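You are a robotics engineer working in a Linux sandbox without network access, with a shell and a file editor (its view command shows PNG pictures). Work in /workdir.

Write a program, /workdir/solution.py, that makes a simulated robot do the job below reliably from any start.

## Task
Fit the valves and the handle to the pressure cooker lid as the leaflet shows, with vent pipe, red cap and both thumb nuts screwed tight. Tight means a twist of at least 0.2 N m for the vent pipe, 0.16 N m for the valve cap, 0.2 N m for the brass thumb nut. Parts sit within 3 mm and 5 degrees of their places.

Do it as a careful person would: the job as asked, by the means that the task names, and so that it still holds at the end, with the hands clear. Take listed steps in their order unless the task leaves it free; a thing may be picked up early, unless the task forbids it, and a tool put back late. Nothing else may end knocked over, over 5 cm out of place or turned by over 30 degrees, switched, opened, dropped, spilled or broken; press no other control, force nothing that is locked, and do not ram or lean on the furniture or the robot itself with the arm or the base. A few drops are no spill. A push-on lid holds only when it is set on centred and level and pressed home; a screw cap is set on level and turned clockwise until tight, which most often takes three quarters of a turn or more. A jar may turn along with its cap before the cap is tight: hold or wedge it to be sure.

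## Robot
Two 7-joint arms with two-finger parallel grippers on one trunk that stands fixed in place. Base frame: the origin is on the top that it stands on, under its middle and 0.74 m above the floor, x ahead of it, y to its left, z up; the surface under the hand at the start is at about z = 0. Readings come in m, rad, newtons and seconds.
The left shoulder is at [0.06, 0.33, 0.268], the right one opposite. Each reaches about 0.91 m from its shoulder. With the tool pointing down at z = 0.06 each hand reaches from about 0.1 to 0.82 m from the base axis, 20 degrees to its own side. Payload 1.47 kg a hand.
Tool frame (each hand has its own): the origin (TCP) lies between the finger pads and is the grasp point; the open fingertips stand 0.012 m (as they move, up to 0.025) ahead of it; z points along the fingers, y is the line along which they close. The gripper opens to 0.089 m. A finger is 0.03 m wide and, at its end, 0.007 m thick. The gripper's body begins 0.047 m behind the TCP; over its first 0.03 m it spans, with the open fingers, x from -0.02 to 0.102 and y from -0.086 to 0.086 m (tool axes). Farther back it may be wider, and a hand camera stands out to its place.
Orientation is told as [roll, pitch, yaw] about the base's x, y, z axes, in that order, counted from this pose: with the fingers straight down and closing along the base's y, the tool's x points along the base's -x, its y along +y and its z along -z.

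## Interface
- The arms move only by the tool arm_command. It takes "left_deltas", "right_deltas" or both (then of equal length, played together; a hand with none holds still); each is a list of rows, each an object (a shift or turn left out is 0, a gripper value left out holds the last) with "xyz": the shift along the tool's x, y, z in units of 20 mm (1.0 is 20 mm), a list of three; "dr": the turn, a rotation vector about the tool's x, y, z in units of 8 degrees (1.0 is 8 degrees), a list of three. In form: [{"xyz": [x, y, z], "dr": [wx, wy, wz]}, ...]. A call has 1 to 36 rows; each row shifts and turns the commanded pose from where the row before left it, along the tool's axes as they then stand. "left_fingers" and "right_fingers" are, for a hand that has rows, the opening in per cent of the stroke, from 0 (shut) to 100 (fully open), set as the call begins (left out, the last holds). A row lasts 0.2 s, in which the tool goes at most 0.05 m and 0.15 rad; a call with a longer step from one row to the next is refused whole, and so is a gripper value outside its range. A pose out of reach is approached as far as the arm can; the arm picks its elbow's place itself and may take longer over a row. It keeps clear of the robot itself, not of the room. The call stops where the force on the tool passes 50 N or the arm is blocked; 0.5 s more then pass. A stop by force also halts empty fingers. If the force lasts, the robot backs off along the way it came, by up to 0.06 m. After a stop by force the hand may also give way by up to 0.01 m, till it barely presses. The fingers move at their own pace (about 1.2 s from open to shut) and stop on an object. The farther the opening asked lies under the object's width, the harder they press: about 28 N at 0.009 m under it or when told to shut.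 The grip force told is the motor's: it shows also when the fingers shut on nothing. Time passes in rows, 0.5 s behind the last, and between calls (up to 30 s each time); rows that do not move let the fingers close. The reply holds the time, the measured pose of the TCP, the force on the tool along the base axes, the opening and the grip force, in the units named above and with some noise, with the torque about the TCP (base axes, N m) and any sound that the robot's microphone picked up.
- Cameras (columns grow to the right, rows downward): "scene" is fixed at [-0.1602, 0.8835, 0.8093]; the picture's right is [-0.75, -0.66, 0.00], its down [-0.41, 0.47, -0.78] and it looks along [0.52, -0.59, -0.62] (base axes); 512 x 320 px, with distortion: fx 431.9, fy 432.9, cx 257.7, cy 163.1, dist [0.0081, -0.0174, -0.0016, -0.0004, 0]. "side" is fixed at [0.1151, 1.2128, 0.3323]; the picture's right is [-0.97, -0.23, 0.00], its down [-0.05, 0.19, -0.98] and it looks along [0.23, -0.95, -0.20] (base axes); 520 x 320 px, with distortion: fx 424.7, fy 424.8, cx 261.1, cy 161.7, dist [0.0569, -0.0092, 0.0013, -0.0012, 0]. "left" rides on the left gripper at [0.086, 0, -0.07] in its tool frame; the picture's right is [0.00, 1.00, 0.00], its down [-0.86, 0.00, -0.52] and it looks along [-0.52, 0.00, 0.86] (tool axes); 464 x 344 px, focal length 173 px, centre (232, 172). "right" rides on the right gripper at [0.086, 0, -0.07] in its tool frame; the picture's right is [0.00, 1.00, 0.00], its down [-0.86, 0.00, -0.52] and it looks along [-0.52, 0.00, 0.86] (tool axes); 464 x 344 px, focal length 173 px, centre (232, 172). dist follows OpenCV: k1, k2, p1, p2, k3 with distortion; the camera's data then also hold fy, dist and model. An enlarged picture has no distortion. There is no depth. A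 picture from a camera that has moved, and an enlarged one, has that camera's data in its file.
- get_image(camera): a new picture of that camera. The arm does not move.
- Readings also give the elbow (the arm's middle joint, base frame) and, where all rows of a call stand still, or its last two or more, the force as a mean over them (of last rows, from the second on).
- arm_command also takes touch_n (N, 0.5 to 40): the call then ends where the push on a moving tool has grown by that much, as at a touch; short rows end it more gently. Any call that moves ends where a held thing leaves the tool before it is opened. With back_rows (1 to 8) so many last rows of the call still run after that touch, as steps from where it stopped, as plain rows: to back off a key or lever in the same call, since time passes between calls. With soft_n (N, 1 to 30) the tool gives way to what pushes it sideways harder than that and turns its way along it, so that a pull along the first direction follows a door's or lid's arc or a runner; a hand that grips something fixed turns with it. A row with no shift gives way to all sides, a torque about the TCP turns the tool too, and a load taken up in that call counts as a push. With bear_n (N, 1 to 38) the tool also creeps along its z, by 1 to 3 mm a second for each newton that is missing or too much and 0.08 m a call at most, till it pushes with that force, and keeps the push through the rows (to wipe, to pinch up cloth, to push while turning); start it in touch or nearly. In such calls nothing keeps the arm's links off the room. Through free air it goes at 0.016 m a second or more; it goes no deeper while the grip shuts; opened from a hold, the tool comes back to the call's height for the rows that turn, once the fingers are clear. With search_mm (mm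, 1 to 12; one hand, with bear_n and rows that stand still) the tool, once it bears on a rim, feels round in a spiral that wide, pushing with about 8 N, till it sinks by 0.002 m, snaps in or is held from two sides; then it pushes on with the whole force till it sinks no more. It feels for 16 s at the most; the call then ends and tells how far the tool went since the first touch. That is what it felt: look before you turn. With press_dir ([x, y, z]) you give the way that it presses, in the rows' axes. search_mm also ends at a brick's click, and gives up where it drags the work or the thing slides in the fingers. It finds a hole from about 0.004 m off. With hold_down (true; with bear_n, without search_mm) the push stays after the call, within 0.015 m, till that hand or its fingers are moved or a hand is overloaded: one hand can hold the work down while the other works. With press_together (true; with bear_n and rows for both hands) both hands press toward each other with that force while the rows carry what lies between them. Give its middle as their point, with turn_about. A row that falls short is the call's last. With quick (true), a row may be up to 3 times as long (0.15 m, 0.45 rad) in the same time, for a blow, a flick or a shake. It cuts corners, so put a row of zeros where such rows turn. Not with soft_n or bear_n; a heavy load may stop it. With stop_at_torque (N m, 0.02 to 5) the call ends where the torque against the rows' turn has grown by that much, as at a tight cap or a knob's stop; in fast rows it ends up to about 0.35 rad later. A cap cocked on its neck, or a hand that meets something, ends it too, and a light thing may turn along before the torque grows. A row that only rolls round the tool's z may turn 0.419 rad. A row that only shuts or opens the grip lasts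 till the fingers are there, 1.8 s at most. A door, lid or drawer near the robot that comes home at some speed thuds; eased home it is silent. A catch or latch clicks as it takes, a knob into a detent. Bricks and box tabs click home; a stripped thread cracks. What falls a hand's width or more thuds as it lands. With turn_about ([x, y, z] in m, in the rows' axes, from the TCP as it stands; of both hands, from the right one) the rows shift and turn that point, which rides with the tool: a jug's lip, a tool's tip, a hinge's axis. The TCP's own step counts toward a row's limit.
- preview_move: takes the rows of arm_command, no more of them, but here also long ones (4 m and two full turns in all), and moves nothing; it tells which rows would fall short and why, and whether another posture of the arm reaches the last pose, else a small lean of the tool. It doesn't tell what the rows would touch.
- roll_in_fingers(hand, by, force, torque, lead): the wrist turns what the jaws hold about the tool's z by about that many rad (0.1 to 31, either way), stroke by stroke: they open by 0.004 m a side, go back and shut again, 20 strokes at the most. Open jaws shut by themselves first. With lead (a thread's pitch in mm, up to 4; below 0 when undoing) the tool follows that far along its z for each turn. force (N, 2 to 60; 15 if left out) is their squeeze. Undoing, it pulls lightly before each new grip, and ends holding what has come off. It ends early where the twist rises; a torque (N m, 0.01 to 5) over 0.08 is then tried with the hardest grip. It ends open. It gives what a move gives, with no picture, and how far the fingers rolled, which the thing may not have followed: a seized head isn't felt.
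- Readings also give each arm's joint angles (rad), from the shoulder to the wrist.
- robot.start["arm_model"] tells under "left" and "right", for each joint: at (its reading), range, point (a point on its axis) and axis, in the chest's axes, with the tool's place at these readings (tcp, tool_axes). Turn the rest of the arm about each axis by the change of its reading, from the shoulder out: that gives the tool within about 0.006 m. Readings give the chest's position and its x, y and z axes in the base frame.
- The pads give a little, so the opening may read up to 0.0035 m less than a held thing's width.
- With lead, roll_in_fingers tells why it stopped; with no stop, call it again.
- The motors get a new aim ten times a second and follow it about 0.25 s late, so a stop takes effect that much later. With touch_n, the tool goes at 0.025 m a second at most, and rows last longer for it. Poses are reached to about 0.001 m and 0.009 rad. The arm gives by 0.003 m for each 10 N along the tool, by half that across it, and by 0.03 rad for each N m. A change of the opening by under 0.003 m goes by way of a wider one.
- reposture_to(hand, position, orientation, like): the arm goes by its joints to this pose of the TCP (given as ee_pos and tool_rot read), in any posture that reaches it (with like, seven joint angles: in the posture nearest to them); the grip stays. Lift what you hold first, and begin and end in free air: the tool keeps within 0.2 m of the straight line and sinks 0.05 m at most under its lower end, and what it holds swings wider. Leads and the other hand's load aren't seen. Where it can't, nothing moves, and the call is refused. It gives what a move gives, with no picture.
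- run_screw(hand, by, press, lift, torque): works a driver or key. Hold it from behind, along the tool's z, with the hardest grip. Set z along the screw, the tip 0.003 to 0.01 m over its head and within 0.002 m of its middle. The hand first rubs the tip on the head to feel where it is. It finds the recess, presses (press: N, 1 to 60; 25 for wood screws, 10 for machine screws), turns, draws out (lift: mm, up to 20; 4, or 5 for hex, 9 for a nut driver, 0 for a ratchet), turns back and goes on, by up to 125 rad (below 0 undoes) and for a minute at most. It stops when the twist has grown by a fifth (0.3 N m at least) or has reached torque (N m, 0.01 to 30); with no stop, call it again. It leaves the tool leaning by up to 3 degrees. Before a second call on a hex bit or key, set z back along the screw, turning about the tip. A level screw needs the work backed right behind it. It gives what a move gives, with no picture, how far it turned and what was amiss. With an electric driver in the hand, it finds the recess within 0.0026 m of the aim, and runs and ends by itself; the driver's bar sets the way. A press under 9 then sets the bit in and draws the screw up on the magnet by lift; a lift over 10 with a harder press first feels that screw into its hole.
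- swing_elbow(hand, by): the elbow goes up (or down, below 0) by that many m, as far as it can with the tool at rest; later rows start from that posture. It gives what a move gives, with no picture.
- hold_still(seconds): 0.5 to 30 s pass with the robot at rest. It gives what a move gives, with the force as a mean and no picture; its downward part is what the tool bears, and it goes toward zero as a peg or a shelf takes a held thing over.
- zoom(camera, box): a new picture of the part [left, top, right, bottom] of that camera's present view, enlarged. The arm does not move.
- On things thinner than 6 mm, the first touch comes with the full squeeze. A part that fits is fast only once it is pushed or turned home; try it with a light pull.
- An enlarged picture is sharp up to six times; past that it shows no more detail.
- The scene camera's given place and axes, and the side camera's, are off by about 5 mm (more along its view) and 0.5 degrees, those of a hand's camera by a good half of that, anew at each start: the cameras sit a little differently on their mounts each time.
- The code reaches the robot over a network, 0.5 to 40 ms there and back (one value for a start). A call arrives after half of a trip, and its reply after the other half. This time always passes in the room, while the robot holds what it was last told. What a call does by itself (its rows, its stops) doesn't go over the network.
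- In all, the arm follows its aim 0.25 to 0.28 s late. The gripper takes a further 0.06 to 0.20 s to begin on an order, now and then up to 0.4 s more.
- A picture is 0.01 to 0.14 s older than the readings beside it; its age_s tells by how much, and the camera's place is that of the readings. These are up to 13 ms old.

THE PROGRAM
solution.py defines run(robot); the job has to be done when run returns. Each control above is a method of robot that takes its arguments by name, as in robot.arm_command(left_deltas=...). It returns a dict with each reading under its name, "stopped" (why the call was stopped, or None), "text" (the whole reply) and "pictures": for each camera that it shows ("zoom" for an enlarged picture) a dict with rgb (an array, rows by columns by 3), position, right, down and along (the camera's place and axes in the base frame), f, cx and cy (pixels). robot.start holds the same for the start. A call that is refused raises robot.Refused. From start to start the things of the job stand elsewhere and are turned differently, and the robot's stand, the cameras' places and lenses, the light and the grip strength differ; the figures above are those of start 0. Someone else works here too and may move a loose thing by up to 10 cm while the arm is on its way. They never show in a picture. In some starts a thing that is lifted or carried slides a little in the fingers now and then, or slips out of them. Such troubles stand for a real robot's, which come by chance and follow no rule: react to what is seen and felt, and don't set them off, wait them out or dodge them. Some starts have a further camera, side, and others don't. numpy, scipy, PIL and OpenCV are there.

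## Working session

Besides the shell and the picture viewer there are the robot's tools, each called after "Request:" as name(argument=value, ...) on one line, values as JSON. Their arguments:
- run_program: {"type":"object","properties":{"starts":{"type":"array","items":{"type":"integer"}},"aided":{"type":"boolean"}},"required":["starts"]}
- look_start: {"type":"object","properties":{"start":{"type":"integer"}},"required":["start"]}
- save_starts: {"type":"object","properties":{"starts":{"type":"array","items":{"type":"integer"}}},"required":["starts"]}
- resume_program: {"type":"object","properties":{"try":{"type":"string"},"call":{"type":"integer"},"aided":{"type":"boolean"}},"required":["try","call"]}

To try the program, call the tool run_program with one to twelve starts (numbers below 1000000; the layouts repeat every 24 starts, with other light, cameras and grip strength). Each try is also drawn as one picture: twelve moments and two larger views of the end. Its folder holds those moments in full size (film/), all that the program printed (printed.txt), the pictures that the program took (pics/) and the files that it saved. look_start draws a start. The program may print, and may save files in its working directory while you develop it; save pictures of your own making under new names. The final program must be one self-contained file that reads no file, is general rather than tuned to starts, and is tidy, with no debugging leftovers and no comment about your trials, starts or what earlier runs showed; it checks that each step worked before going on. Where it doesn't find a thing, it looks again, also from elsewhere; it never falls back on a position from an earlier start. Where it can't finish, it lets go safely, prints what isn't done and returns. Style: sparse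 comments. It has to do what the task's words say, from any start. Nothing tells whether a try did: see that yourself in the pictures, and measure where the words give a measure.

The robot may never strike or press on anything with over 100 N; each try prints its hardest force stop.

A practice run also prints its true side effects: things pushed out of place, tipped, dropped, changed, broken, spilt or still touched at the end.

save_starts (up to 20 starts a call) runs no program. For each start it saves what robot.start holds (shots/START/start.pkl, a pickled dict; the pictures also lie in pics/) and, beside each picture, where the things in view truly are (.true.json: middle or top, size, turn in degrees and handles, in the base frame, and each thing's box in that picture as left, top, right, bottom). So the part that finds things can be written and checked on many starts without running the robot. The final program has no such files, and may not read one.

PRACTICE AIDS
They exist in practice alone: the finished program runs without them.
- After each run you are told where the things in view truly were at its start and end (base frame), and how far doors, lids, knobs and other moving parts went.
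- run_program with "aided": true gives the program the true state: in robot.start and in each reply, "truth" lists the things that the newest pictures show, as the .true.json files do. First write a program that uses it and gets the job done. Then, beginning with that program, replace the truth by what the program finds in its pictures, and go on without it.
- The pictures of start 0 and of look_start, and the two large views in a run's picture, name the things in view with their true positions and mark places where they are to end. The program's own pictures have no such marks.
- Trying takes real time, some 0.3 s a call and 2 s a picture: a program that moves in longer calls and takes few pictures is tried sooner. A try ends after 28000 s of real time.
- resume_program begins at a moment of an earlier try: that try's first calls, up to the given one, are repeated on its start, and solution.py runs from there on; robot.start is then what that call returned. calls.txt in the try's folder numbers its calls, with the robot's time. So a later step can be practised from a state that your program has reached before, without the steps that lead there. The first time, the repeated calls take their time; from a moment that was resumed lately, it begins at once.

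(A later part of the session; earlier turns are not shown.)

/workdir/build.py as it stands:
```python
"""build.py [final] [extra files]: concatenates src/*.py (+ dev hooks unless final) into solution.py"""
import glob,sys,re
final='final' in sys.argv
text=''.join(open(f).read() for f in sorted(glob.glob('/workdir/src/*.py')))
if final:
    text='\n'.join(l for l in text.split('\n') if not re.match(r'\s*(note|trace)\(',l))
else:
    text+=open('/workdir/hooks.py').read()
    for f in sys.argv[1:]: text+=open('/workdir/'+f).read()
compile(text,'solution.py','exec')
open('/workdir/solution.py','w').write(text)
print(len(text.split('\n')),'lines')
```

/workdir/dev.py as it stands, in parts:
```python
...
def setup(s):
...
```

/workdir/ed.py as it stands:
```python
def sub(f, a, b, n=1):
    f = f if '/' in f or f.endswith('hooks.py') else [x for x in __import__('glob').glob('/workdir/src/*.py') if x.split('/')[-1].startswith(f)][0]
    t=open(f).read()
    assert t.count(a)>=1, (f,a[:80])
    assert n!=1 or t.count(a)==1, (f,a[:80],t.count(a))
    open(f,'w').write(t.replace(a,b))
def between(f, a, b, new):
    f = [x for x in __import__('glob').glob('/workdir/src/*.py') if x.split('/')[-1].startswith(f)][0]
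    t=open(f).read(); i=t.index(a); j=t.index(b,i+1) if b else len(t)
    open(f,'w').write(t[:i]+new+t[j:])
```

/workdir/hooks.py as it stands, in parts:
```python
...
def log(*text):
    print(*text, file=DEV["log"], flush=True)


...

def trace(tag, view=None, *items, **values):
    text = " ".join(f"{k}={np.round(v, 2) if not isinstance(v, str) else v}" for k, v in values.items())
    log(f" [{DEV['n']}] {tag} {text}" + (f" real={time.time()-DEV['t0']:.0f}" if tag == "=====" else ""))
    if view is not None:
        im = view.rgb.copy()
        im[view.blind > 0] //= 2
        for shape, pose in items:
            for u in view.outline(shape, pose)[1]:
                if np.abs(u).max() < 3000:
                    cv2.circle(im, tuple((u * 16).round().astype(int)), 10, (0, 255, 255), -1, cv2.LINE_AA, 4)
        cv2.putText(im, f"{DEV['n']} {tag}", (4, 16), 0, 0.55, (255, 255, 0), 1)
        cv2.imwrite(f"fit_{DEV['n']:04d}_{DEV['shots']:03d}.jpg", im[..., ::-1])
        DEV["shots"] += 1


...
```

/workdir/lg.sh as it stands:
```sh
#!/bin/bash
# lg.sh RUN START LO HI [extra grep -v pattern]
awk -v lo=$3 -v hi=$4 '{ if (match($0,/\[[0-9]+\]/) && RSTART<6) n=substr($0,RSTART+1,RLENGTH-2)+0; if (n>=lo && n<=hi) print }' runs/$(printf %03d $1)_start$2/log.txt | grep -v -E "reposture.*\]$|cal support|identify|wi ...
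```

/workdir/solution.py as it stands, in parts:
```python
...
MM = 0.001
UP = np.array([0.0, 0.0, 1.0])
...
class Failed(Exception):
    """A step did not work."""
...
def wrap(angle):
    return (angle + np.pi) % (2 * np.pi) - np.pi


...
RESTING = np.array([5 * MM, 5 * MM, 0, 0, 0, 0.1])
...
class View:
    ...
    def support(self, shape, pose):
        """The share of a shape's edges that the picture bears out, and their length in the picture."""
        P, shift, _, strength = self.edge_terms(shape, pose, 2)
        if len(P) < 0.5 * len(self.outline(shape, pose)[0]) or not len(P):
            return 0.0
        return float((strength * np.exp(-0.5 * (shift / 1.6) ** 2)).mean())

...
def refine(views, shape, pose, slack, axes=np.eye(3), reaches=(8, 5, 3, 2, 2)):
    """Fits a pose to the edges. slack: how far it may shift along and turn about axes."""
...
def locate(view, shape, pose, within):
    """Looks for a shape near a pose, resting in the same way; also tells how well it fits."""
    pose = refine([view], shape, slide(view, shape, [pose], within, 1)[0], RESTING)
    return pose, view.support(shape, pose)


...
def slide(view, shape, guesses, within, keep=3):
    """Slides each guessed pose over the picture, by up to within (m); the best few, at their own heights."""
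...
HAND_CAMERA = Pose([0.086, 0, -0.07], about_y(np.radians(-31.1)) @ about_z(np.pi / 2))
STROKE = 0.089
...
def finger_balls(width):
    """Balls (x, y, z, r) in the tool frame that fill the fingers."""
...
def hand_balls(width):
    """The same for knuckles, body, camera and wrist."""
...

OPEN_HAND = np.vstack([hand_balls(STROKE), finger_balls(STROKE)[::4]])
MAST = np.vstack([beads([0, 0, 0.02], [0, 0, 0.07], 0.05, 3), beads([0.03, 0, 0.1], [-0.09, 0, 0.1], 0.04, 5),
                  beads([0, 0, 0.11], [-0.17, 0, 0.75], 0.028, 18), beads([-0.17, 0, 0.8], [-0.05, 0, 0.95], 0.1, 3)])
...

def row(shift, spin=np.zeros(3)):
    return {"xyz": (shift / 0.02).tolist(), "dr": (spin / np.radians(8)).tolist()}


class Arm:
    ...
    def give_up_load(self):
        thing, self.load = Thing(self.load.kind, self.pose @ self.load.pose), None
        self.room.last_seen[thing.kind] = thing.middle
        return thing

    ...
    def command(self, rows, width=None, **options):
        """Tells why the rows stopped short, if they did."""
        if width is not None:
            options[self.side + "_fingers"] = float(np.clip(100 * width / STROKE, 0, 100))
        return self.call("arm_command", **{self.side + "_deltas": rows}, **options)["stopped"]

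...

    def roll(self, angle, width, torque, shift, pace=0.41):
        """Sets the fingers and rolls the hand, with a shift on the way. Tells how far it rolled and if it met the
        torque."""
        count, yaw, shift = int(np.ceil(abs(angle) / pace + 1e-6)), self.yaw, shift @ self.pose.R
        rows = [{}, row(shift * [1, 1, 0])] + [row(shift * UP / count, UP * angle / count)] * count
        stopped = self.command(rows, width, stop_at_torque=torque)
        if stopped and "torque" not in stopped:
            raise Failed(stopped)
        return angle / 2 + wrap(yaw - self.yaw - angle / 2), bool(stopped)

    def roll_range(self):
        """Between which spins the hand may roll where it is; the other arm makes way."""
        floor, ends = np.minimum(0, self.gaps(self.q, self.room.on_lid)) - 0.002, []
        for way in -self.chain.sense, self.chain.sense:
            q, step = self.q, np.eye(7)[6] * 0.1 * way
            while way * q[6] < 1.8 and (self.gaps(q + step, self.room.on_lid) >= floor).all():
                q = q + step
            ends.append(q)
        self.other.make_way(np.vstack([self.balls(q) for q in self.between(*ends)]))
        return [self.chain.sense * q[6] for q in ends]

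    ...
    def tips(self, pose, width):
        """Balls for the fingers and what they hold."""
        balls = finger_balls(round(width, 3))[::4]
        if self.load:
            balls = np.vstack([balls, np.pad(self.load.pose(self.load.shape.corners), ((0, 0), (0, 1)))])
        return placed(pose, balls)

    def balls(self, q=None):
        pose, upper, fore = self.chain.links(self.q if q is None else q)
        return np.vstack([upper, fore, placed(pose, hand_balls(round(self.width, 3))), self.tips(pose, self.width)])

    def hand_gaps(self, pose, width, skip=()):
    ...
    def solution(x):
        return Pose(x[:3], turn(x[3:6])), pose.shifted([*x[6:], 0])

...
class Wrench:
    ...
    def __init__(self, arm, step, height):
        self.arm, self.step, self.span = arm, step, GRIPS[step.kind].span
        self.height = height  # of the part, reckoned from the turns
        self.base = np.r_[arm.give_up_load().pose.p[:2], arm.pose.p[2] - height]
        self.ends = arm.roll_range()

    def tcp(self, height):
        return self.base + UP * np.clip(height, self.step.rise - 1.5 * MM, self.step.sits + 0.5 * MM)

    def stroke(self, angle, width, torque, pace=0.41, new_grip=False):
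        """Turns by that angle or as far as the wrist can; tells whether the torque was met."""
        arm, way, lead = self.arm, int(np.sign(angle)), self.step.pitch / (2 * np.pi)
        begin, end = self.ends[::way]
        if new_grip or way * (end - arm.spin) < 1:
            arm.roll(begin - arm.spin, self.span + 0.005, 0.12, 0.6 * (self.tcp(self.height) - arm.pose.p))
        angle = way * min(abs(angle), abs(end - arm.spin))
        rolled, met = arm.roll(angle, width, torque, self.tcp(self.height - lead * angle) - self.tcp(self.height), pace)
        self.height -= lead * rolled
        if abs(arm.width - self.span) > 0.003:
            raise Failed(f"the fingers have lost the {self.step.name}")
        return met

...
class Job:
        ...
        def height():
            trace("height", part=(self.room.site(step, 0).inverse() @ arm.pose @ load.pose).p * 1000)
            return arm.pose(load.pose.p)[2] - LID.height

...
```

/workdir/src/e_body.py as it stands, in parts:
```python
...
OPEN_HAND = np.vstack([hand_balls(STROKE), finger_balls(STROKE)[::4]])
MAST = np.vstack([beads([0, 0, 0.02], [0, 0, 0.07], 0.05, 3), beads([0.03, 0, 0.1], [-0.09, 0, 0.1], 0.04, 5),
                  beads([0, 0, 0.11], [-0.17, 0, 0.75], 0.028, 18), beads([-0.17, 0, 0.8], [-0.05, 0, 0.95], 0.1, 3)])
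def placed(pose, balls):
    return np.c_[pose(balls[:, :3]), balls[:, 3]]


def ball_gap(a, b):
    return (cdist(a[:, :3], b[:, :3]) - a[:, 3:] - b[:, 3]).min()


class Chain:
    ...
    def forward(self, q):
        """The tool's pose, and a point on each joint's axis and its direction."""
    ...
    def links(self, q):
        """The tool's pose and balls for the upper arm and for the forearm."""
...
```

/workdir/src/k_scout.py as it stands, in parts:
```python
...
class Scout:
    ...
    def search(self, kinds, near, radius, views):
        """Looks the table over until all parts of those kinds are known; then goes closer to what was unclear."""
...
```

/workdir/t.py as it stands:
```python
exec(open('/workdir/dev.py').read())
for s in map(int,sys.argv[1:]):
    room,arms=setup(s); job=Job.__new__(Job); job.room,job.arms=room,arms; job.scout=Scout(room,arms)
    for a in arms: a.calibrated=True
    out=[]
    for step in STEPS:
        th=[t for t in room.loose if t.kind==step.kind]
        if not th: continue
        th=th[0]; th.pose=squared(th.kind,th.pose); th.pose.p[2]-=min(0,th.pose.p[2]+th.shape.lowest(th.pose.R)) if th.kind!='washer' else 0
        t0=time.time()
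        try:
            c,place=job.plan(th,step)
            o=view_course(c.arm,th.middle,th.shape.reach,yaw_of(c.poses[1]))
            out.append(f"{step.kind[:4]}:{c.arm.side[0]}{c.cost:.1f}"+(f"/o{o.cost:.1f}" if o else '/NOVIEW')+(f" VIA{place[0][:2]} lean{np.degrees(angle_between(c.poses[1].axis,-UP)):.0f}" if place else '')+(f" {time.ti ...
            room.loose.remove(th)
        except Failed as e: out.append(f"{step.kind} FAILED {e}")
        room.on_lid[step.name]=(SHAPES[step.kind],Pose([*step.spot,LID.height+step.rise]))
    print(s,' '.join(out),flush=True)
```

```bash
cd /workdir; python3 - <<'EOF'
from ed import *
sub('hooks.py','if not isinstance(v, str) else v}','if not isinstance(v, (str, bool, np.bool_)) else v}')
EOF
grep -E "SETBACK|SLID|REFUSED|crack|sound" runs/020_*/log.txt | cut -c1-220; grep -h "=====" runs/020_start5/log.txt;  for s in 0 9; do grep -E "stop_at|height" runs/020_start$s/log.txt | sed -E "s/arm_comma //; s/the commanded.*//; s/'//g; s/([0-9]\.[0-9]{2})[0-9]{3,}/\1/g; s/ +/ /g" | cut -c1-200; done; for d in runs/020_*; do grep "0.27999\|0.28" $d/log.txt | grep stop_at | sed -E "s/.*M=/M=/; s/the commanded.*//" | tr '\n' ' '; echo; done
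```

```text
runs/020_start0/log.txt: [89] SETBACK why=the stub is not where it was
runs/020_start22/log.txt: [35] REFUSED right it found no way there; nothing moved from=[230.57 276.84 109.01] q=[ 1.3   0.66 -0.01  1.46  0.01  1.03 -0.  ] to=[230.14 275.78 109.6 ] q=[ 1.3   0.66  0.    1.46  0.    1.02
runs/020_start22/log.txt: [35] SETBACK why=refused: it found no way there; nothing moved
runs/020_start5/log.txt: [144] REFUSED right it found no way there; nothing moved from=[170.21 100.55 116.79] q=[ 1.23  0.07  0.09  2.3  -0.01  0.77 -0.24] to=[100.35 159.5   98.96] q=[ 1.49  0.25  0.    2.13 -0.    0.76
runs/020_start5/log.txt: [144] SETBACK why=refused: it found no way there; nothing moved
 [74] ===== step=washer real=211
 [109] ===== step=vent pipe real=280
 [128] height part=[-0.96 0.81 -0.44]
 [128] height part=[-0.96 0.81 -0.44]
 [130] height part=[-0.79 0.69 0.11]
 [166] height part=[1.11 0.14 7.36]
 [166] height part=[1.11 0.14 7.36]
 [168] height part=[1.14 0.27 8.21]
 [169] t=229 r {stop_at_torque: 0.12, right_fingers: 25.39} p=[331.72 145.09 72.89] w=26.5 F=[-0.6, -6.0, 1.6] M=[-0.02, 0.01, 0.02]
 [170] t=232 r {stop_at_torque: 0.12, right_fingers: 35.50} p=[330.72 146.89 73.29] w=32.3 F=[0.5, -0.8, 0.1] M=[0.03, -0.02, 0.0]
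 [171] t=236 r {stop_at_torque: 0.12, right_fingers: 25.39} p=[330.72 145.89 72.19] w=26.3 F=[-1.9, -3.9, 2.9] M=[-0.07, 0.07, 0.0]
 [172] t=239 r {stop_at_torque: 0.12, right_fingers: 35.50} p=[330.82 148.59 72.79] w=31.7 F=[-0.1, 0.2, 0.6] M=[0.01, -0.02, -0.03]
 [173] t=242 r {stop_at_torque: 0.12, right_fingers: 25.39} p=[330.82 145.79 70.99] w=26.2 F=[-1.1, -3.5, 0.2] M=[-0.03, 0.02, 0.0]
 [174] t=246 r {stop_at_torque: 0.12, right_fingers: 35.50} p=[330.62 148.89 72.29] w=32.0 F=[0.1, -0.1, 0.2] M=[-0.02, -0.04, 0.02]
 [175] t=249 r {stop_at_torque: 0.12, right_fingers: 25.39} p=[331.12 145.79 70.39] w=26.9 F=[0.0, -5.0, 1.0] M=[-0.12, 0.03, 0.01]
 [176] t=252 r {stop_at_torque: 0.12, right_fingers: 35.50} p=[329.52 149.29 70.49] w=31.6 F=[-0.7, -1.3, 0.3] M=[-0.03, 0.03, -0.03]
 [177] t=255 r {stop_at_torque: 0.12, right_fingers: 25.39} p=[332.62 144.69 69.49] w=26.1 F=[2.0, -3.8, -0.1] M=[-0.02, -0.06, 0.03]
 [178] t=259 r {stop_at_torque: 0.12, right_fingers: 35.50} p=[328.42 149.59 69.39] w=31.4 F=[0.9, -0.6, -0.4] M=[-0.04, 0.01, -0.01]
 [179] t=262 r {stop_at_torque: 0.12, right_fingers: 25.39} p=[329.42 147.39 68.39] w=26.9 F=[-0.7, -4.7, -0.1] M=[-0.14, -0.01, 0.08]
 [180] t=266 r {stop_at_torque: 0.12, right_fingers: 35.50} p=[330.02 149.79 68.59] w=31.6 F=[-0.1, 0.3, 0.5] M=[0.01, 0.01, 0.03]
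 [181] t=268 r {stop_at_torque: 0.12, right_fingers: 25.39} p=[328.82 148.89 67.69] w=26.8 F=[1.4, 1.6, 0.5] M=[-0.02, -0.05, -0.03] stopped in row 10 (right hand): the torque grew by the amount asked
 [182] t=271 r {stop_at_torque: 0.12, right_fingers: 35.50} p=[328.82 147.49 67.89] w=31.5 F=[0.4, 0.1, 0.0] M=[0.0, 0.01, 0.01]
 [183] t=275 r {stop_at_torque: 0.27, right_fingers: 0.0} p=[328.52 147.29 67.89] w=26.5 F=[-0.6, 2.7, 0.1] M=[0.06, 0.07, -0.08] stopped in row 11 (right hand): the torque grew by the amount asked; 
 self.screw(arm, step, height)
 trace("screwed", tight=tight, start=height * 1000, end=wrench.height * 1000)
 [90] height part=[0.05 0.88 1.17]
 [90] height part=[0.05 0.88 1.17]
 [92] height part=[-0.13 0.44 1.16]
 [125] height part=[-0.23 -0.6 8.09]
 [125] height part=[-0.23 -0.6 8.09]
 [127] height part=[-0.49 -0.16 8.09]
 [128] t=162 r {stop_at_torque: 0.12, right_fingers: 25.39} p=[ 407.46 -222.04 73.47] w=26.5 F=[-0.2, -0.1, -0.5] M=[0.0, -0.03, 0.02]
 [129] t=165 r {stop_at_torque: 0.12, right_fingers: 35.50} p=[ 407.06 -222.04 73.77] w=31.6 F=[-0.1, -0.6, -0.2] M=[-0.06, 0.04, 0.0]
 [130] t=168 r {stop_at_torque: 0.12, right_fingers: 25.39} p=[ 407.46 -222.64 72.97] w=26.7 F=[0.4, 0.6, 0.2] M=[0.0, 0.01, -0.03]
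 [131] t=171 r {stop_at_torque: 0.12, right_fingers: 35.50} p=[ 407.66 -222.04 72.57] w=31.3 F=[0.1, 0.5, -0.1] M=[-0.02, 0.02, 0.02]
 [132] t=174 r {stop_at_torque: 0.12, right_fingers: 25.39} p=[ 407.46 -222.34 71.57] w=27.0 F=[0.2, -1.0, -0.6] M=[0.02, -0.01, -0.01]
 [133] t=177 r {stop_at_torque: 0.12, right_fingers: 35.50} p=[ 408.46 -223.04 71.67] w=32.2 F=[-0.6, -0.2, 0.6] M=[-0.01, 0.0, 0.0]
 [134] t=180 r {stop_at_torque: 0.12, right_fingers: 25.39} p=[ 407.46 -221.54 70.37] w=26.8 F=[-2.9, 0.0, 0.8] M=[-0.02, 0.03, 0.02]
 [135] t=183 r {stop_at_torque: 0.12, right_fingers: 35.50} p=[ 408.66 -222.44 71.67] w=31.8 F=[-0.5, -0.7, -0.2] M=[0.0, -0.03, 0.03]
 [136] t=187 r {stop_at_torque: 0.12, right_fingers: 25.39} p=[ 407.76 -222.54 69.77] w=26.3 F=[-5.0, -0.8, 2.4] M=[-0.04, 0.15, 0.02]
 [137] t=190 r {stop_at_torque: 0.12, right_fingers: 35.50} p=[ 409.66 -222.24 70.17] w=31.5 F=[-0.1, 1.0, 0.4] M=[-0.01, 0.0, -0.02]
 [138] t=193 r {stop_at_torque: 0.12, right_fingers: 25.39} p=[ 409.36 -223.64 68.37] w=26.6 F=[0.3, 1.0, 0.2] M=[-0.02, -0.02, 0.03] stopped in row 12 (right hand): the torque grew by the amount aske
 [139] t=196 r {stop_at_torque: 0.12, right_fingers: 35.50} p=[ 408.16 -221.84 69.87] w=31.7 F=[0.5, 0.2, -0.5] M=[0.02, -0.03, 0.0]
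 [140] t=203 r {stop_at_torque: 0.27, right_fingers: 0.0} p=[ 408.06 -222.34 69.67] w=26.6 F=[-0.1, 0.5, 0.3] M=[-0.01, 0.06, 0.02] stopped in row 20 (right hand): the torque grew by the amount asked;
 self.screw(arm, step, height)
 trace("screwed", tight=tight, start=height * 1000, end=wrench.height * 1000)
M=[0.06, 0.07, -0.08] stopped in row 11 (right hand): the torque grew by the amount asked;  
M=[-0.03, 0.0, -0.12] stopped in row 11 (right hand): the torque grew by the amount asked;  
M=[0.01, 0.0, -0.13] stopped in row 14 (right hand): the torque grew by the amount asked;  
M=[0.02, -0.01, 0.01] stopped in row 7 (right hand): the torque grew by the amount asked;  
M=[-0.03, -0.02, 0.05] stopped in row 26 (right hand): the torque grew by the amount asked;  
M=[-0.04, 0.0, -0.05] stopped in row 7 (right hand): the torque grew by the amount asked;  
M=[-0.03, 0.02, -0.08] stopped in row 9 (left hand): the torque grew by the amount asked;  
M=[0.01, -0.01, 0.15] M=[-0.01, 0.01, -0.1] stopped in row 8 (right hand): the torque grew by the amount asked;  
M=[-0.01, -0.03, -0.04] stopped in row 6 (right hand): the torque grew by the amount asked;  
M=[-0.04, 0.04, -0.01] stopped in row 9 (right hand): the torque grew by the amount asked;  
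M=[-0.09, -0.06, 0.03] M=[-0.04, 0.03, 0.01] stopped in row 7 (right hand): the torque grew by the amount asked;  
M=[-0.01, 0.06, 0.02] stopped in row 20 (right hand): the torque grew by the amount asked;  
```

```bash
cd /workdir; grep -E "REFUSED" runs/020_*/log.txt | cut -c1-600; W=200 ./lg.sh 20 22 28 37 | head -30; grep -B6 -A3 "SETBACK" runs/020_start0/log.txt | cut -c1-220; grep -B4 "REFUSED" runs/020_start22/log.txt | cut -c1-150
```

```text
runs/020_start22/log.txt: [35] REFUSED right it found no way there; nothing moved from=[230.57 276.84 109.01] q=[ 1.3   0.66 -0.01  1.46  0.01  1.03 -0.  ] to=[230.14 275.78 109.6 ] q=[ 1.3   0.66  0.    1.46  0.    1.02 -2.  ] w=89 other=[ 0.25 -0.2   0.01  1.87  0.    1.46  1.59] gaps=[240. 288. 212. 154.  85. 402.  92. 880.  60.  90. 222. 388. 233.  27.  40. 207.  34.]
runs/020_start5/log.txt: [144] REFUSED right it found no way there; nothing moved from=[170.21 100.55 116.79] q=[ 1.23  0.07  0.09  2.3  -0.01  0.77 -0.24] to=[100.35 159.5   98.96] q=[ 1.49  0.25  0.    2.13 -0.    0.76 -0.08] w=34 other=[-2.02 -0.13 -0.07  2.27 -0.01  1.   -1.59] gaps=[212. 284. 202.  89.  78. 286.  82. 880.  38.  73. 372. 548.  88.  12.  18. 354.  45.]
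 [35] REFUSED right it found no way there; nothing moved from=[230.57 276.84 109.01] q=[ 1.3 0.66 -0.01 1.46 0.01 1.03 -0. ] to=[230.14 275.78 109.6 ] q=[ 1.3 0.66 0. 1.46 0. 1.02 -2. ] w=89 other=[ 0
 [35] x=
 [35] SETBACK why=refused: it found no way there; nothing moved
 [85] load support=0.86 free=[0 1] d=[-0.46 -0.09  0.  ] tilt=[ 0. -0. -0.]
      truth {'e washer': ([224, -54, 89], 0)}
   [86] t=125 l arm_comma {} p=[224.04 -53.67 110.35] w=25.6 F=[0.0, -0.2, -0.2] M=[0.02, -0.03, 0.01]
      truth {'e washer': ([331, 145, 80], 0)}
   [87] t=127 l reposture {} p=[331.74 145.53 101.05] w=25.6 F=[0.3, -0.7, -0.1] M=[0.01, -0.01, -0.02]
 [89] mark stub support=0.38 d=[ 6.89 -2.43  0.  ]
 [89] SETBACK why=the stub is not where it was
      truth {'e washer': ([340, -41, 73], 1)}
   [90] t=130 l reposture {} p=[340.03 -40.55  94.15] w=25.6 F=[-0.1, 0.0, 0.8] M=[0.02, 0.01, -0.01]
      truth {'e washer': ([340, -40, 73], 1)}
   [30] t=48 r reposture {} p=[208.02 198.57 149.5 ] w=88.9 F=[0.1, 0.5, -0.2] M=[0.02, 0.0, -0.01]
 [32] cal support=0.64 d=[3.22 3.13 4.94]
   [33] t=50 r reposture {} p=[230.87 277.23 108.42] w=88.9 F=[-0.3, 0.3, 0.5] M=[0.0, 0.01, 0.04]
 [35] cal support=0.57 d=[ 2.6  -0.6   2.56]
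 [35] REFUSED right it found no way there; nothing moved from=[230.57 276.84 109.01] q=[ 1.3   0.66 -0.01  1.46  0.01  1.03 -0.  ] to=[230.14 275.78 1
```

```bash
cd /workdir; grep -h -E "PREVIEW|BOUND|MINE|parked" runs/019_*/log.txt | cut -c1-170 | head -70
```

```text
parked -40
PREVIEW z=0.1 yaw=0 lean=0 d=0.175 the arm would meet the other arm camera=49 other=9
   BOUND d=0.170 camera=44 other=4
PREVIEW z=0.1 yaw=45 lean=0 d=0.170 the arm would meet the other arm camera=13 other=4
   BOUND d=0.170 camera=13 other=4
PREVIEW z=0.1 yaw=90 lean=0 d=0.185 the arm would meet the other arm other=19
   BOUND d=0.180 other=14
PREVIEW z=0.1 yaw=135 lean=0 d=0.185 the arm would meet the other arm other=19
   BOUND d=0.185 other=19
PREVIEW z=0.1 yaw=180 lean=0 d=0.175 the arm would meet the other arm other=5
   MINE stops at d=0.170 box=58 other=1
PREVIEW z=0.1 yaw=225 lean=0 d=0.170 the arm would meet the other arm box=44 other=-5
   MINE stops at d=0.180 box=54 other=2
PREVIEW z=0.075 yaw=40 lean=0.4 d=0.125 the arm would meet the other arm camera=2 knuckle=55 other=16
   MINE stops at d=0.125 camera=2 knuckle=55 other=16
PREVIEW z=0.075 yaw=130 lean=0.4 d=0.120 the arm would meet the other arm knuckle=30 other=26
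   BOUND d=0.115 knuckle=25 other=21
PREVIEW z=0.075 yaw=220 lean=0.4 d=0.100 the arm would meet the other arm wrist=54 box=12 knuckle=31 other=-7
   MINE stops at d=0.115 box=27 knuckle=45 other=1
parked 60
PREVIEW z=0.1 yaw=0 lean=0 d=0.180 the arm would meet the other arm camera=53 other=9
   BOUND d=0.180 camera=53 other=9
PREVIEW z=0.1 yaw=135 lean=0 d=0.180 the arm would meet the other arm box=54 other=-1
   MINE stops at d=0.180 box=54 other=-1
PREVIEW z=0.1 yaw=180 lean=0 d=0.180 the arm would meet the other arm other=9
   BOUND d=0.180 other=9
PREVIEW z=0.1 yaw=225 lean=0 d=0.190 the arm would meet the other arm other=19
   BOUND d=0.190 other=19
PREVIEW z=0.1 yaw=270 lean=0 d=0.180 the arm would meet the other arm other=9
   BOUND d=0.180 other=9
PREVIEW z=0.1 yaw=315 lean=0 d=0.185 the arm would meet the other arm camera=28 other=14
   BOUND d=0.180 camera=23 other=9
PREVIEW z=0.075 yaw=130 lean=0.4 d=0.100 the arm would meet the other arm wrist=54 box=13 knuckle=27 other=-8
   MINE stops at d=0.115 box=28 knuckle=41 other=0
PREVIEW z=0.075 yaw=220 lean=0.4 d=0.120 the arm would meet the other arm knuckle=31 other=25
   BOUND d=0.115 knuckle=26 other=20
PREVIEW z=0.075 yaw=310 lean=0.4 d=0.125 the arm would meet the other arm camera=5 knuckle=51 other=15
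   BOUND d=0.125 camera=5 knuckle=51 other=15
parked -100
PREVIEW z=0.1 yaw=0 lean=0 d=0.185 the arm would meet the other arm camera=58 other=9
   BOUND d=0.180 camera=53 other=4
PREVIEW z=0.1 yaw=45 lean=0 d=0.185 the arm would meet the other arm camera=28 other=9
   BOUND d=0.180 camera=23 other=4
PREVIEW z=0.1 yaw=90 lean=0 d=0.185 the arm would meet the other arm other=9
   BOUND d=0.180 other=4
PREVIEW z=0.1 yaw=135 lean=0 d=0.185 the arm would meet the other arm other=9
   BOUND d=0.180 other=4
PREVIEW z=0.1 yaw=180 lean=0 d=0.185 the arm would meet the other arm other=9
   BOUND d=0.180 other=4
PREVIEW z=0.1 yaw=225 lean=0 d=0.185 the arm would meet the other arm box=59 other=9
   BOUND d=0.180 box=54 other=4
PREVIEW z=0.075 yaw=40 lean=0.4 d=0.130 the arm would meet the other arm camera=7 knuckle=59 other=35
   BOUND d=0.130 camera=7 knuckle=59 other=35
PREVIEW z=0.075 yaw=130 lean=0.4 d=0.120 the arm would meet the robot's body knuckle=30 other=51
   BOUND d=0.115 knuckle=25 other=46
PREVIEW z=0.075 yaw=220 lean=0.4 d=0.100 the arm would meet the robot's body wrist=54 box=12 knuckle=31 other=16
   BOUND d=0.100 wrist=54 box=12 knuckle=31 other=16
```

```bash
cd /workdir; cat t4.py | head -20; cat > t5.py <<'EOF'
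exec(open('/workdir/dev.py').read())
import re
def calls(path):
    f=open(path,'rb'); out=[]
    while True:
        try: out.append(pickle.load(f))
        except Exception: return out
def parts(arm,q0,q1,qo):
    o=np.vstack([*arm.other.chain.links(qo)[1:]]); op=placed(arm.other.chain.forward(qo)[0],OPEN_HAND)
    res={}
    for q in np.linspace(q0,q1,15):
        pose,up,fo=arm.chain.links(q); h=placed(pose,OPEN_HAND)
        for k,v in dict(cam_col=ball_gap(h[:4],arm.other.chain.column),hand_col=ball_gap(h[4:],arm.other.chain.column),cam_own=ball_gap(h[:4],arm.chain.column),hand_own=ball_gap(h[4:],arm.chain.column),
                        cam_o=ball_gap(h[:4],o),hand_o=ball_gap(h[4:],o),link_o=ball_gap(np.vstack([up,fo]),o),hand_hand=ball_gap(np.vstack([h,fo]),op),mast=ball_gap(np.vstack([h,fo]),MAST)).items():
            res[k]=min(res.get(k,1),v)
    return res
rows=[]
for d in sys.argv[1:]:
    s=int(d.split('start')[1])%24; room,arms=setup(s); A={a.side:a for a in arms}
    prev=None
    for n,side,control,args,r in calls(d+'/calls.pkl'):
        if control=='reposture_to' and prev is not None:
            a=A[side]; q0=np.array(prev[side+'_joint angles']); q1=np.array(r[side+'_joint angles'])
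            if np.abs(q1-q0).max()>0.1:
                p=parts(a,q0,q1,np.array(r[a.other.side+'_joint angles']))
                rows.append((d,n,p,np.abs(q1-np.array(args['like'])).max()))
        prev=r
    for l in open(d+'/log.txt'):
        m=re.search(r'REFUSED (\w+).*? q=\[([^]]*)\].*? q=\[([^]]*)\].*other=\[([^]]*)\]',l)
        if m:
            q0,q1,qo=(np.array(m.group(i).split(),float) for i in (2,3,4))
            print('REFUSED',d,l[:7],{k:round(v*1000) for k,v in parts(A[m.group(1)],q0,q1,qo).items() if v<0.08})
for k in rows[0][2]:
    print(k,[(round(r[2][k]*1000),r[0][5:],r[1]) for r in sorted(rows,key=lambda r:r[2][k])[:6]])
print(len(rows), sorted([(round(r[3],2),r[0][5:],r[1]) for r in rows])[-5:])
EOF
python3 t5.py runs/020_* runs/017_*
```

```text
exec(open('/workdir/dev.py').read())
def calls(path):
    out=[]; f=open(path+'/calls.pkl','rb')
    while True:
        try: out.append(pickle.load(f))
        except Exception: return out
if __name__=='__main__':
  for p in sorted(glob.glob('/workdir/runs/018_start*'))[:]:
    C=calls(p); prev=None; rows=[]
    for n,s,c,a,r in C:
        if c=='reposture_to':
            if prev and prev[3]>0: rows.append(prev)
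            prev=[s,np.array(r[s+'_joint angles']),None,0,np.array(r[s+'_elbow']),0]
        elif c=='arm_command' and prev and prev[0]==s and 'stop_at_torque' not in a:
            prev[2]=np.array(r[s+'_joint angles']); prev[3]+=1; prev[5]=np.linalg.norm((np.array(r[s+'_elbow'])-prev[4])[:2])
        elif c=='roll_in_fingers' or 'stop_at_torque' in a:
            if prev and prev[3]>0: rows.append(prev)
            prev=None
    for s,q0,q1,k,_,e in rows:
        if k>2: print(p[-2:],s[0],k,'q1 %.2f q2 %.2f q4 %.2f q7 %.2f  q3 %.2f -> %.2f  q7 %.2f elbow %.0f'%(q0[0],q0[1],q0[3],q0[6],q0[2],q1[2],q1[6],e*1000))
REFUSED runs/020_start22  [35] R {'cam_col': 20, 'hand_col': 43, 'cam_o': 60}
REFUSED runs/020_start5  [144]  {'cam_col': 21, 'hand_col': 77, 'cam_o': 78, 'hand_o': 70, 'link_o': 79}Traceback (most recent call last):
  File "/workdir/t5.py", line 21, in <module>
    for n,side,control,args,r in calls(d+'/calls.pkl'):
                                 ~~~~~^^^^^^^^^^^^^^^^
  File "/workdir/t5.py", line 4, in calls
    f=open(path,'rb'); out=[]
FileNotFoundError: [Errno 2] No such file or directory: 'runs/017_start17/calls.pkl'
```

```bash
cd /workdir; sed -i "s/for n,side,control,args,r in calls(d+'\/calls.pkl'):/for n,side,control,args,r in (calls(d+'\/calls.pkl') if os.path.exists(d+'\/calls.pkl') else []):/" t5.py; python3 t5.py runs/020_* runs/017_* runs/018_* 2>&1 | cut -c1-250
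```

```text
REFUSED runs/020_start22  [35] R {'cam_col': 20, 'hand_col': 43, 'cam_o': 60}
REFUSED runs/020_start5  [144]  {'cam_col': 21, 'hand_col': 77, 'cam_o': 78, 'hand_o': 70, 'link_o': 79}
REFUSED runs/018_start10  [208]  {'link_o': 28}
REFUSED runs/018_start10  [208]  {'link_o': 34}
REFUSED runs/018_start10  [208]  {'link_o': 45}
REFUSED runs/018_start10  [208]  {'link_o': 40}
REFUSED runs/018_start10  [208]  {'link_o': 25}
REFUSED runs/018_start10  [208]  {'link_o': 27}
REFUSED runs/018_start10  [208]  {'link_o': 42}
REFUSED runs/018_start11  [126]  {'link_o': 19}
REFUSED runs/018_start11  [126]  {'hand_own': 66, 'hand_o': 73, 'link_o': 19, 'hand_hand': 61}
REFUSED runs/018_start11  [126]  {'link_o': 31, 'hand_hand': 78}
REFUSED runs/018_start11  [126]  {'link_o': -15}
REFUSED runs/018_start11  [126]  {'link_o': 10}
REFUSED runs/018_start22  [10] R {'hand_own': 11}
REFUSED runs/018_start8  [141]  {'cam_col': 3, 'hand_col': 45, 'cam_o': 53, 'hand_o': 39, 'link_o': 49, 'mast': 41}
REFUSED runs/018_start8  [154]  {'cam_col': 5, 'hand_col': 45, 'cam_o': 64, 'hand_o': 41, 'link_o': 51}
cam_col [(20, '018_start11', 116), (20, '020_start22', 56), (24, '020_start5', 161), (24, '018_start10', 193), (25, '020_start5', 174), (26, '018_start8', 143)]
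hand_col [(5, '018_start10', 193), (16, '018_start11', 116), (17, '018_start11', 127), (39, '020_start22', 55), (39, '020_start22', 51), (39, '018_start2', 217)]
cam_own [(93, '020_start22', 14), (93, '020_start22', 17), (107, '020_start1', 2), (109, '020_start17', 41), (109, '020_start17', 44), (110, '020_start17', 38)]
hand_own [(26, '020_start17', 35), (27, '020_start17', 38), (36, '020_start19', 11), (36, '020_start19', 14), (37, '020_start23', 38), (37, '020_start23', 35)]
cam_o [(22, '018_start10', 92), (23, '018_start10', 79), (34, '018_start10', 70), (37, '018_start10', 74), (37, '020_start17', 14), (45, '020_start22', 75)]
hand_o [(7, '018_start11', 159), (13, '018_start8', 78), (16, '018_start11', 127), (38, '018_start8', 129), (38, '018_start8', 130), (45, '018_start11', 110)]
link_o [(43, '018_start11', 126), (43, '018_start11', 127), (53, '018_start4', 85), (55, '018_start10', 208), (56, '018_start8', 82), (56, '018_start8', 81)]
hand_hand [(-22, '018_start6', 123), (-15, '018_start6', 124), (1, '018_start11', 159), (10, '018_start11', 129), (19, '018_start4', 86), (26, '018_start11', 127)]
mast [(-2, '018_start4', 204), (-1, '018_start4', 207), (13, '020_start19', 126), (14, '020_start5', 122), (15, '020_start19', 114), (16, '018_start10', 70)]
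893 [(np.float64(0.3), '018_start10', 140), (np.float64(0.3), '020_start0', 67), (np.float64(0.33), '018_start10', 126), (np.float64(0.36), '020_start19', 114), (np.float64(0.37), '018_start8', 78)]
```

```bash
cd /workdir; grep -E "lid rim|align|calibrated|mark " runs/020_start0/log.txt | cut -c1-200; cat fits.py; python3 fits.py 20 0 89 100-112
```

```text
 [3] lid rim=0.99 support=0.8 p=[381.19 197.38  -0.  ] yaw=93.26
 [24] calibrated x=[ 2.93 -0.21 -3.04  2.49 -6.6   1.99  1.85  2.15] miss=[ 0.36 -0.35 -1.07  0.24  0.63 -0.16 -0.48  0.61 -0.11 -0.28  0.47 -0.04]
 [24] align d=[1.85 2.15 0.  ] turn=0.0 p=[383.03 199.52  -0.  ] yaw=93.26
 [45] calibrated x=[-0.6  -1.61 -3.55 -2.18  4.94  2.71 -0.26 -0.96] miss=[-0.35 -0.19  1.65 -0.6   0.52  0.8  -1.4  -1.66  1.38  0.48 -1.41  0.99]
 [45] align d=[-0.26 -0.96  0.  ] turn=0.0 p=[382.77 198.56   0.  ] yaw=93.26
 [89] mark stub support=0.38 d=[ 6.89 -2.43  0.  ]
 [99] lid rim=0.88 support=0.83 p=[384.01 198.52   0.  ] yaw=92.97
 [122] mark stub support=0.9 d=[-0.51 -0.05  0.  ]
 [122] align d=[-0.51 -0.05 -0.  ] turn=0.0 p=[383.49 198.46   0.  ] yaw=92.97
 [130] align d=[-0.65 -0.83  0.  ] turn=0.0 p=[382.84 197.64   0.  ] yaw=92.97
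 [138] align d=[0.18 0.09 0.  ] turn=0.0 p=[383.02 197.73   0.  ] yaw=92.97
 [160] mark washer support=0.92 d=[ 0.16  0.58 -0.  ]
 [160] align d=[ 0.16  0.58 -0.  ] turn=0.0 p=[383.18 198.3   -0.  ] yaw=92.97
 [168] align d=[-0.33  1.12  0.  ] turn=0.0 p=[382.85 199.43   0.  ] yaw=92.97
"""fits.py RUN START n n n-m ...: overlays of those calls -> m.png"""
import sys,glob,cv2,numpy as np
run,s=map(int,sys.argv[1:3]); want=set()
for a in sys.argv[3:]:
    r=list(map(int,a.split('-'))); want|=set(range(r[0],r[-1]+1))
F=[f for f in sorted(glob.glob(f'runs/{run:03d}_start{s}/fit_*.jpg')) if int(f.split('_')[-2]) in want]
T=[cv2.resize(cv2.imread(f),(464,344),interpolation=cv2.INTER_AREA) for f in F]; c=min(4,len(T))
while len(T)%c: T.append(T[0]*0)
cv2.imwrite('m.png',np.vstack([np.hstack(T[i:i+c]) for i in range(0,len(T),c)]))
```

View /workdir/m.png

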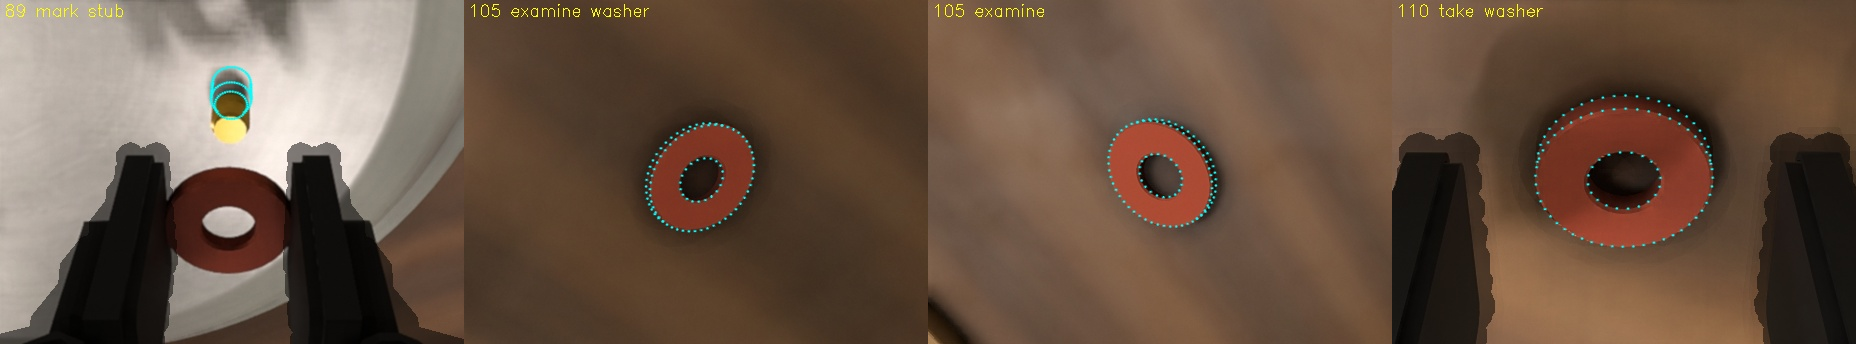

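```bash
cd /workdir; python3 - <<'EOF'
from ed import *
sub('c','''    pose = refine([view], shape, slide(view, shape, [pose], within, 1)[0], RESTING)
    return pose, view.support(shape, pose)
''','''    fits = [refine([view], shape, slide(view, shape, [pose], reach, 1)[0], RESTING) for reach in (within, within / 4)]
    return max(((fit, view.support(shape, fit)) for fit in fits), key=lambda rated: rated[1])
''')
sub('e','''OPEN_HAND = np.vstack([hand_balls(STROKE), finger_balls(STROKE)[::4]])
''','''# the hand as the robot keeps it from its own body: open, and with more room round the camera
OPEN_HAND = np.vstack([hand_balls(STROKE), finger_balls(STROKE)[::4], [*HAND_CAMERA.p, 0.039]])
''')
sub('g','''        return np.vstack([upper, fore, placed(pose, hand_balls(round(self.width, 3))), self.tips(pose, self.width)])
''','''        links = np.vstack([upper[3:], fore]) + [0, 0, 0, 0.01]
        return np.vstack([upper[:3], links, placed(pose, hand_balls(round(self.width, 3))), self.tips(pose, self.width)])
''')
between('g','    def roll(self','    def roll_range','''    def roll(self, angle, width, torque, sink, pace=0.41):
        """Sets the fingers, then rolls the hand as it sinks. Tells how far it rolled and whether it met the torque."""
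        count, yaw = int(np.ceil(abs(angle) / pace + 1e-6)), self.yaw
        stopped = self.command([{}] + [row(UP * sink / count, UP * angle / count)] * count, width, stop_at_torque=torque)
        if stopped and "torque" not in stopped:
            raise Failed(stopped)
        return angle / 2 + wrap(yaw - self.yaw - angle / 2), bool(stopped)

''')
sub('g','def row(shift, spin=np.zeros(3)):','def row(shift, spin):')
sub('k_w','''        self.base = np.r_[arm.give_up_load().pose.p[:2], arm.pose.p[2] - height]
        self.ends = arm.roll_range()

    def tcp(self, height):
        return self.base + UP * np.clip(height, self.step.rise - 1.5 * MM, self.step.sits + 0.5 * MM)
''','''        self.base = arm.pose.p[2] - height
        arm.give_up_load()
        self.ends = arm.roll_range()

    def level(self, height):
        """The height for the TCP when the part is at that height."""
        return self.base + np.clip(height, self.step.rise - 1.5 * MM, self.step.sits + 0.5 * MM)
''')
sub('k_w','0.6 * (self.tcp(self.height) - arm.pose.p))','0.6 * (arm.pose.p[2] - self.level(self.height)))')
sub('k_w','''        rolled, met = arm.roll(angle, width, torque, self.tcp(self.height - lead * angle) - self.tcp(self.height), pace)
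''','''        sink = self.level(self.height) - self.level(self.height - lead * angle)
        rolled, met = arm.roll(angle, width, torque, sink, pace)
''')
sub('hooks.py','def trace(tag, view=None, *items, **values):\n','def trace(tag, view=None, *items, **values):\n    values = {k: (bool(v) if isinstance(v, np.bool_) else v) for k, v in values.items()}\n')
EOF
cat > chk.py <<'EOF'
import ast,builtins,sys
src=open('/workdir/solution.py').read(); tree=ast.parse(src)
names={n.id for n in ast.walk(tree) if isinstance(n,ast.Name) and isinstance(n.ctx,ast.Store)}|{n.name for n in ast.walk(tree) if isinstance(n,(ast.FunctionDef,ast.ClassDef))}|{a.arg for n in ast.walk(tree) if isinstance(n,ast.arguments) for a in n.args+[x for x in (n.vararg,n.kwarg) if x]}|{(a.asname or a.name) for n in ast.walk(tree) if isinstance(n,(ast.Import,ast.ImportFrom)) for a in n.names}|{n.name for n in ast.walk(tree) if isinstance(n,ast.ExceptHandler)}|set(dir(builtins))
print('undefined',{n.id for n in ast.walk(tree) if isinstance(n,ast.Name)}-names)
used={n.id for n in ast.walk(tree) if isinstance(n,ast.Name) and isinstance(n.ctx,ast.Load)}|{n.attr for n in ast.walk(tree) if isinstance(n,ast.Attribute) and isinstance(n.ctx,ast.Load)}
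defs={n.name for n in ast.walk(tree) if isinstance(n,(ast.FunctionDef,ast.ClassDef))}|{n.id for n in ast.walk(tree) if isinstance(n,ast.Name) and isinstance(n.ctx,ast.Store)}|{n.attr for n in ast.walk(tree) if isinstance(n,ast.Attribute) and isinstance(n.ctx,ast.Store)}
print('unused',{d for d in defs-used if not d.startswith('_')})
import numpy,cv2,scipy.spatial.transform as T,itertools,collections
lib=set(dir(numpy))|set(dir(numpy.ndarray))|set(dir(cv2))|set(dir(T.Rotation))|set(dir(numpy.linalg))|set(dir(list))|set(dir(dict))|set(dir(set))|set(dir(str))|set(dir(numpy.random.Generator))|set(dir(numpy.random))
print('attrs?',{n.attr for n in ast.walk(tree) if isinstance(n,ast.Attribute)}-defs-lib)
print('long',[i+1 for i,l in enumerate(src.split('\n')) if len(l)>120 and 'trace(' not in l][:30])
EOF
(python3 t.py 0 3 5 7 8 > a.txt 2>&1 &  python3 t.py 16 17 19 22 23 > b.txt 2>&1; wait); cat a.txt b.txt | cut -c1-260; python3 build.py; python3 chk.py
```

```text
0 wash:l0.1/o0.4 vent:r0.0/o0.0 plun:r0.0/o0.0 cap:r2.6/o0.3 hand:l0.2/o0.2 nut:l1.4/o1.8 VIA[0.34 0.44] lean36 19s nut:l0.2/o0.4 weig:r0.0/o0.0
3 wash:r0.1/o0.1 vent:r0.0/o0.0 plun:r0.0/o0.0 cap:r0.0/o0.0 hand:r0.0/o0.0 nut:l1.5/o0.0 nut:r0.9/o0.7 VIA[ 0.26 -0.02] lean24 9s weig:r0.0/o0.3
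5 wash:l0.0/o0.0 vent:r0.9/o0.6 VIA[0.1  0.16] lean24 10s plun:l0.0/o0.0 cap:r2.5/o2.7 VIA[ 0.32 -0.14] lean24 5s hand:l0.1/o0.2 nut:l0.0/o0.0 nut:r1.8/o1.6 VIA[0.36 0.36] lean36 9s weig:l0.0/o0.0
7 wash:r0.0/o0.4 vent:r0.0/o0.0 plun:r0.0/o0.0 cap:r0.0/o0.0 hand:r0.0/o0.1 nut:r2.3/o2.6 VIA[ 0.36 -0.36] lean36 11s nut:l0.2/o0.6 weig:r0.0/o0.0
8 wash:r0.0/o0.0 vent:r0.0/o0.0 plun:r0.0/o0.0 cap:r0.0/o0.0 hand:r0.2/o0.2 nut:l1.9/o1.3 VIA[ 0.36 -0.36] lean36 11s nut:l2.2/o0.0 weig:r0.0/o0.3
16 wash:r0.1/o0.5 vent:r0.0/o0.0 plun:l0.3/o0.0 cap:r0.0/o0.0 hand:r0.0/o0.0 nut:r0.0/o0.0 nut:r0.4/o0.6 VIA[0.26 0.04] lean12 7s weig:r0.0/o0.0
17 wash:r0.0/o0.0 vent:r0.0/o0.0 plun:r2.7/o0.1 VIA[ 0.26 -0.04] lean0 3s cap:r0.0/o0.0 VIA[ 0.26 -0.04] lean0 17s hand:l0.3/o0.2 nut:r0.1/o0.6 nut:l3.2/o0.8 weig:r0.0/o0.0
19 wash:r0.1/o0.1 vent:r0.0/o0.4 VIA[0.38 0.  ] lean0 8s plun:r0.0/o0.1 cap:l0.0/o0.0 hand:l0.0/o0.1 nut:l1.9/o2.3 VIA[0.34 0.5 ] lean36 11s nut:l1.4/o1.5 weig:r2.2/o0.4
22 wash:r0.2/o0.1 vent:l0.6/o0.0 plun:r0.0/o0.6 cap:l3.7/o0.5 VIA[ 0.36 -0.02] lean40 4s hand:l0.7/o0.4 nut:l1.9/o2.0 VIA[0.36 0.44] lean36 18s nut:l1.0/o1.0
23 wash:r0.1/o0.4 vent:r0.0/o0.0 plun:r0.0/o0.0 cap:r0.0/o0.3 hand:r0.1/o0.2 nut:r2.5/o2.7 VIA[ 0.28 -0.02] lean36 10s nut:l0.3/o0.7 weig:r0.0/o0.0
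2175 lines
undefined set()
unused set()
attrs? {'Refused', 'sits', 'fun', 'pitch', 'enters', 'format_exc', 'time', '_replace', 'meets', 'flush'}
long [429, 881, 970, 1033, 1142, 1514, 2113, 2124, 2128, 2136, 2137, 2139, 2144, 2161]
```

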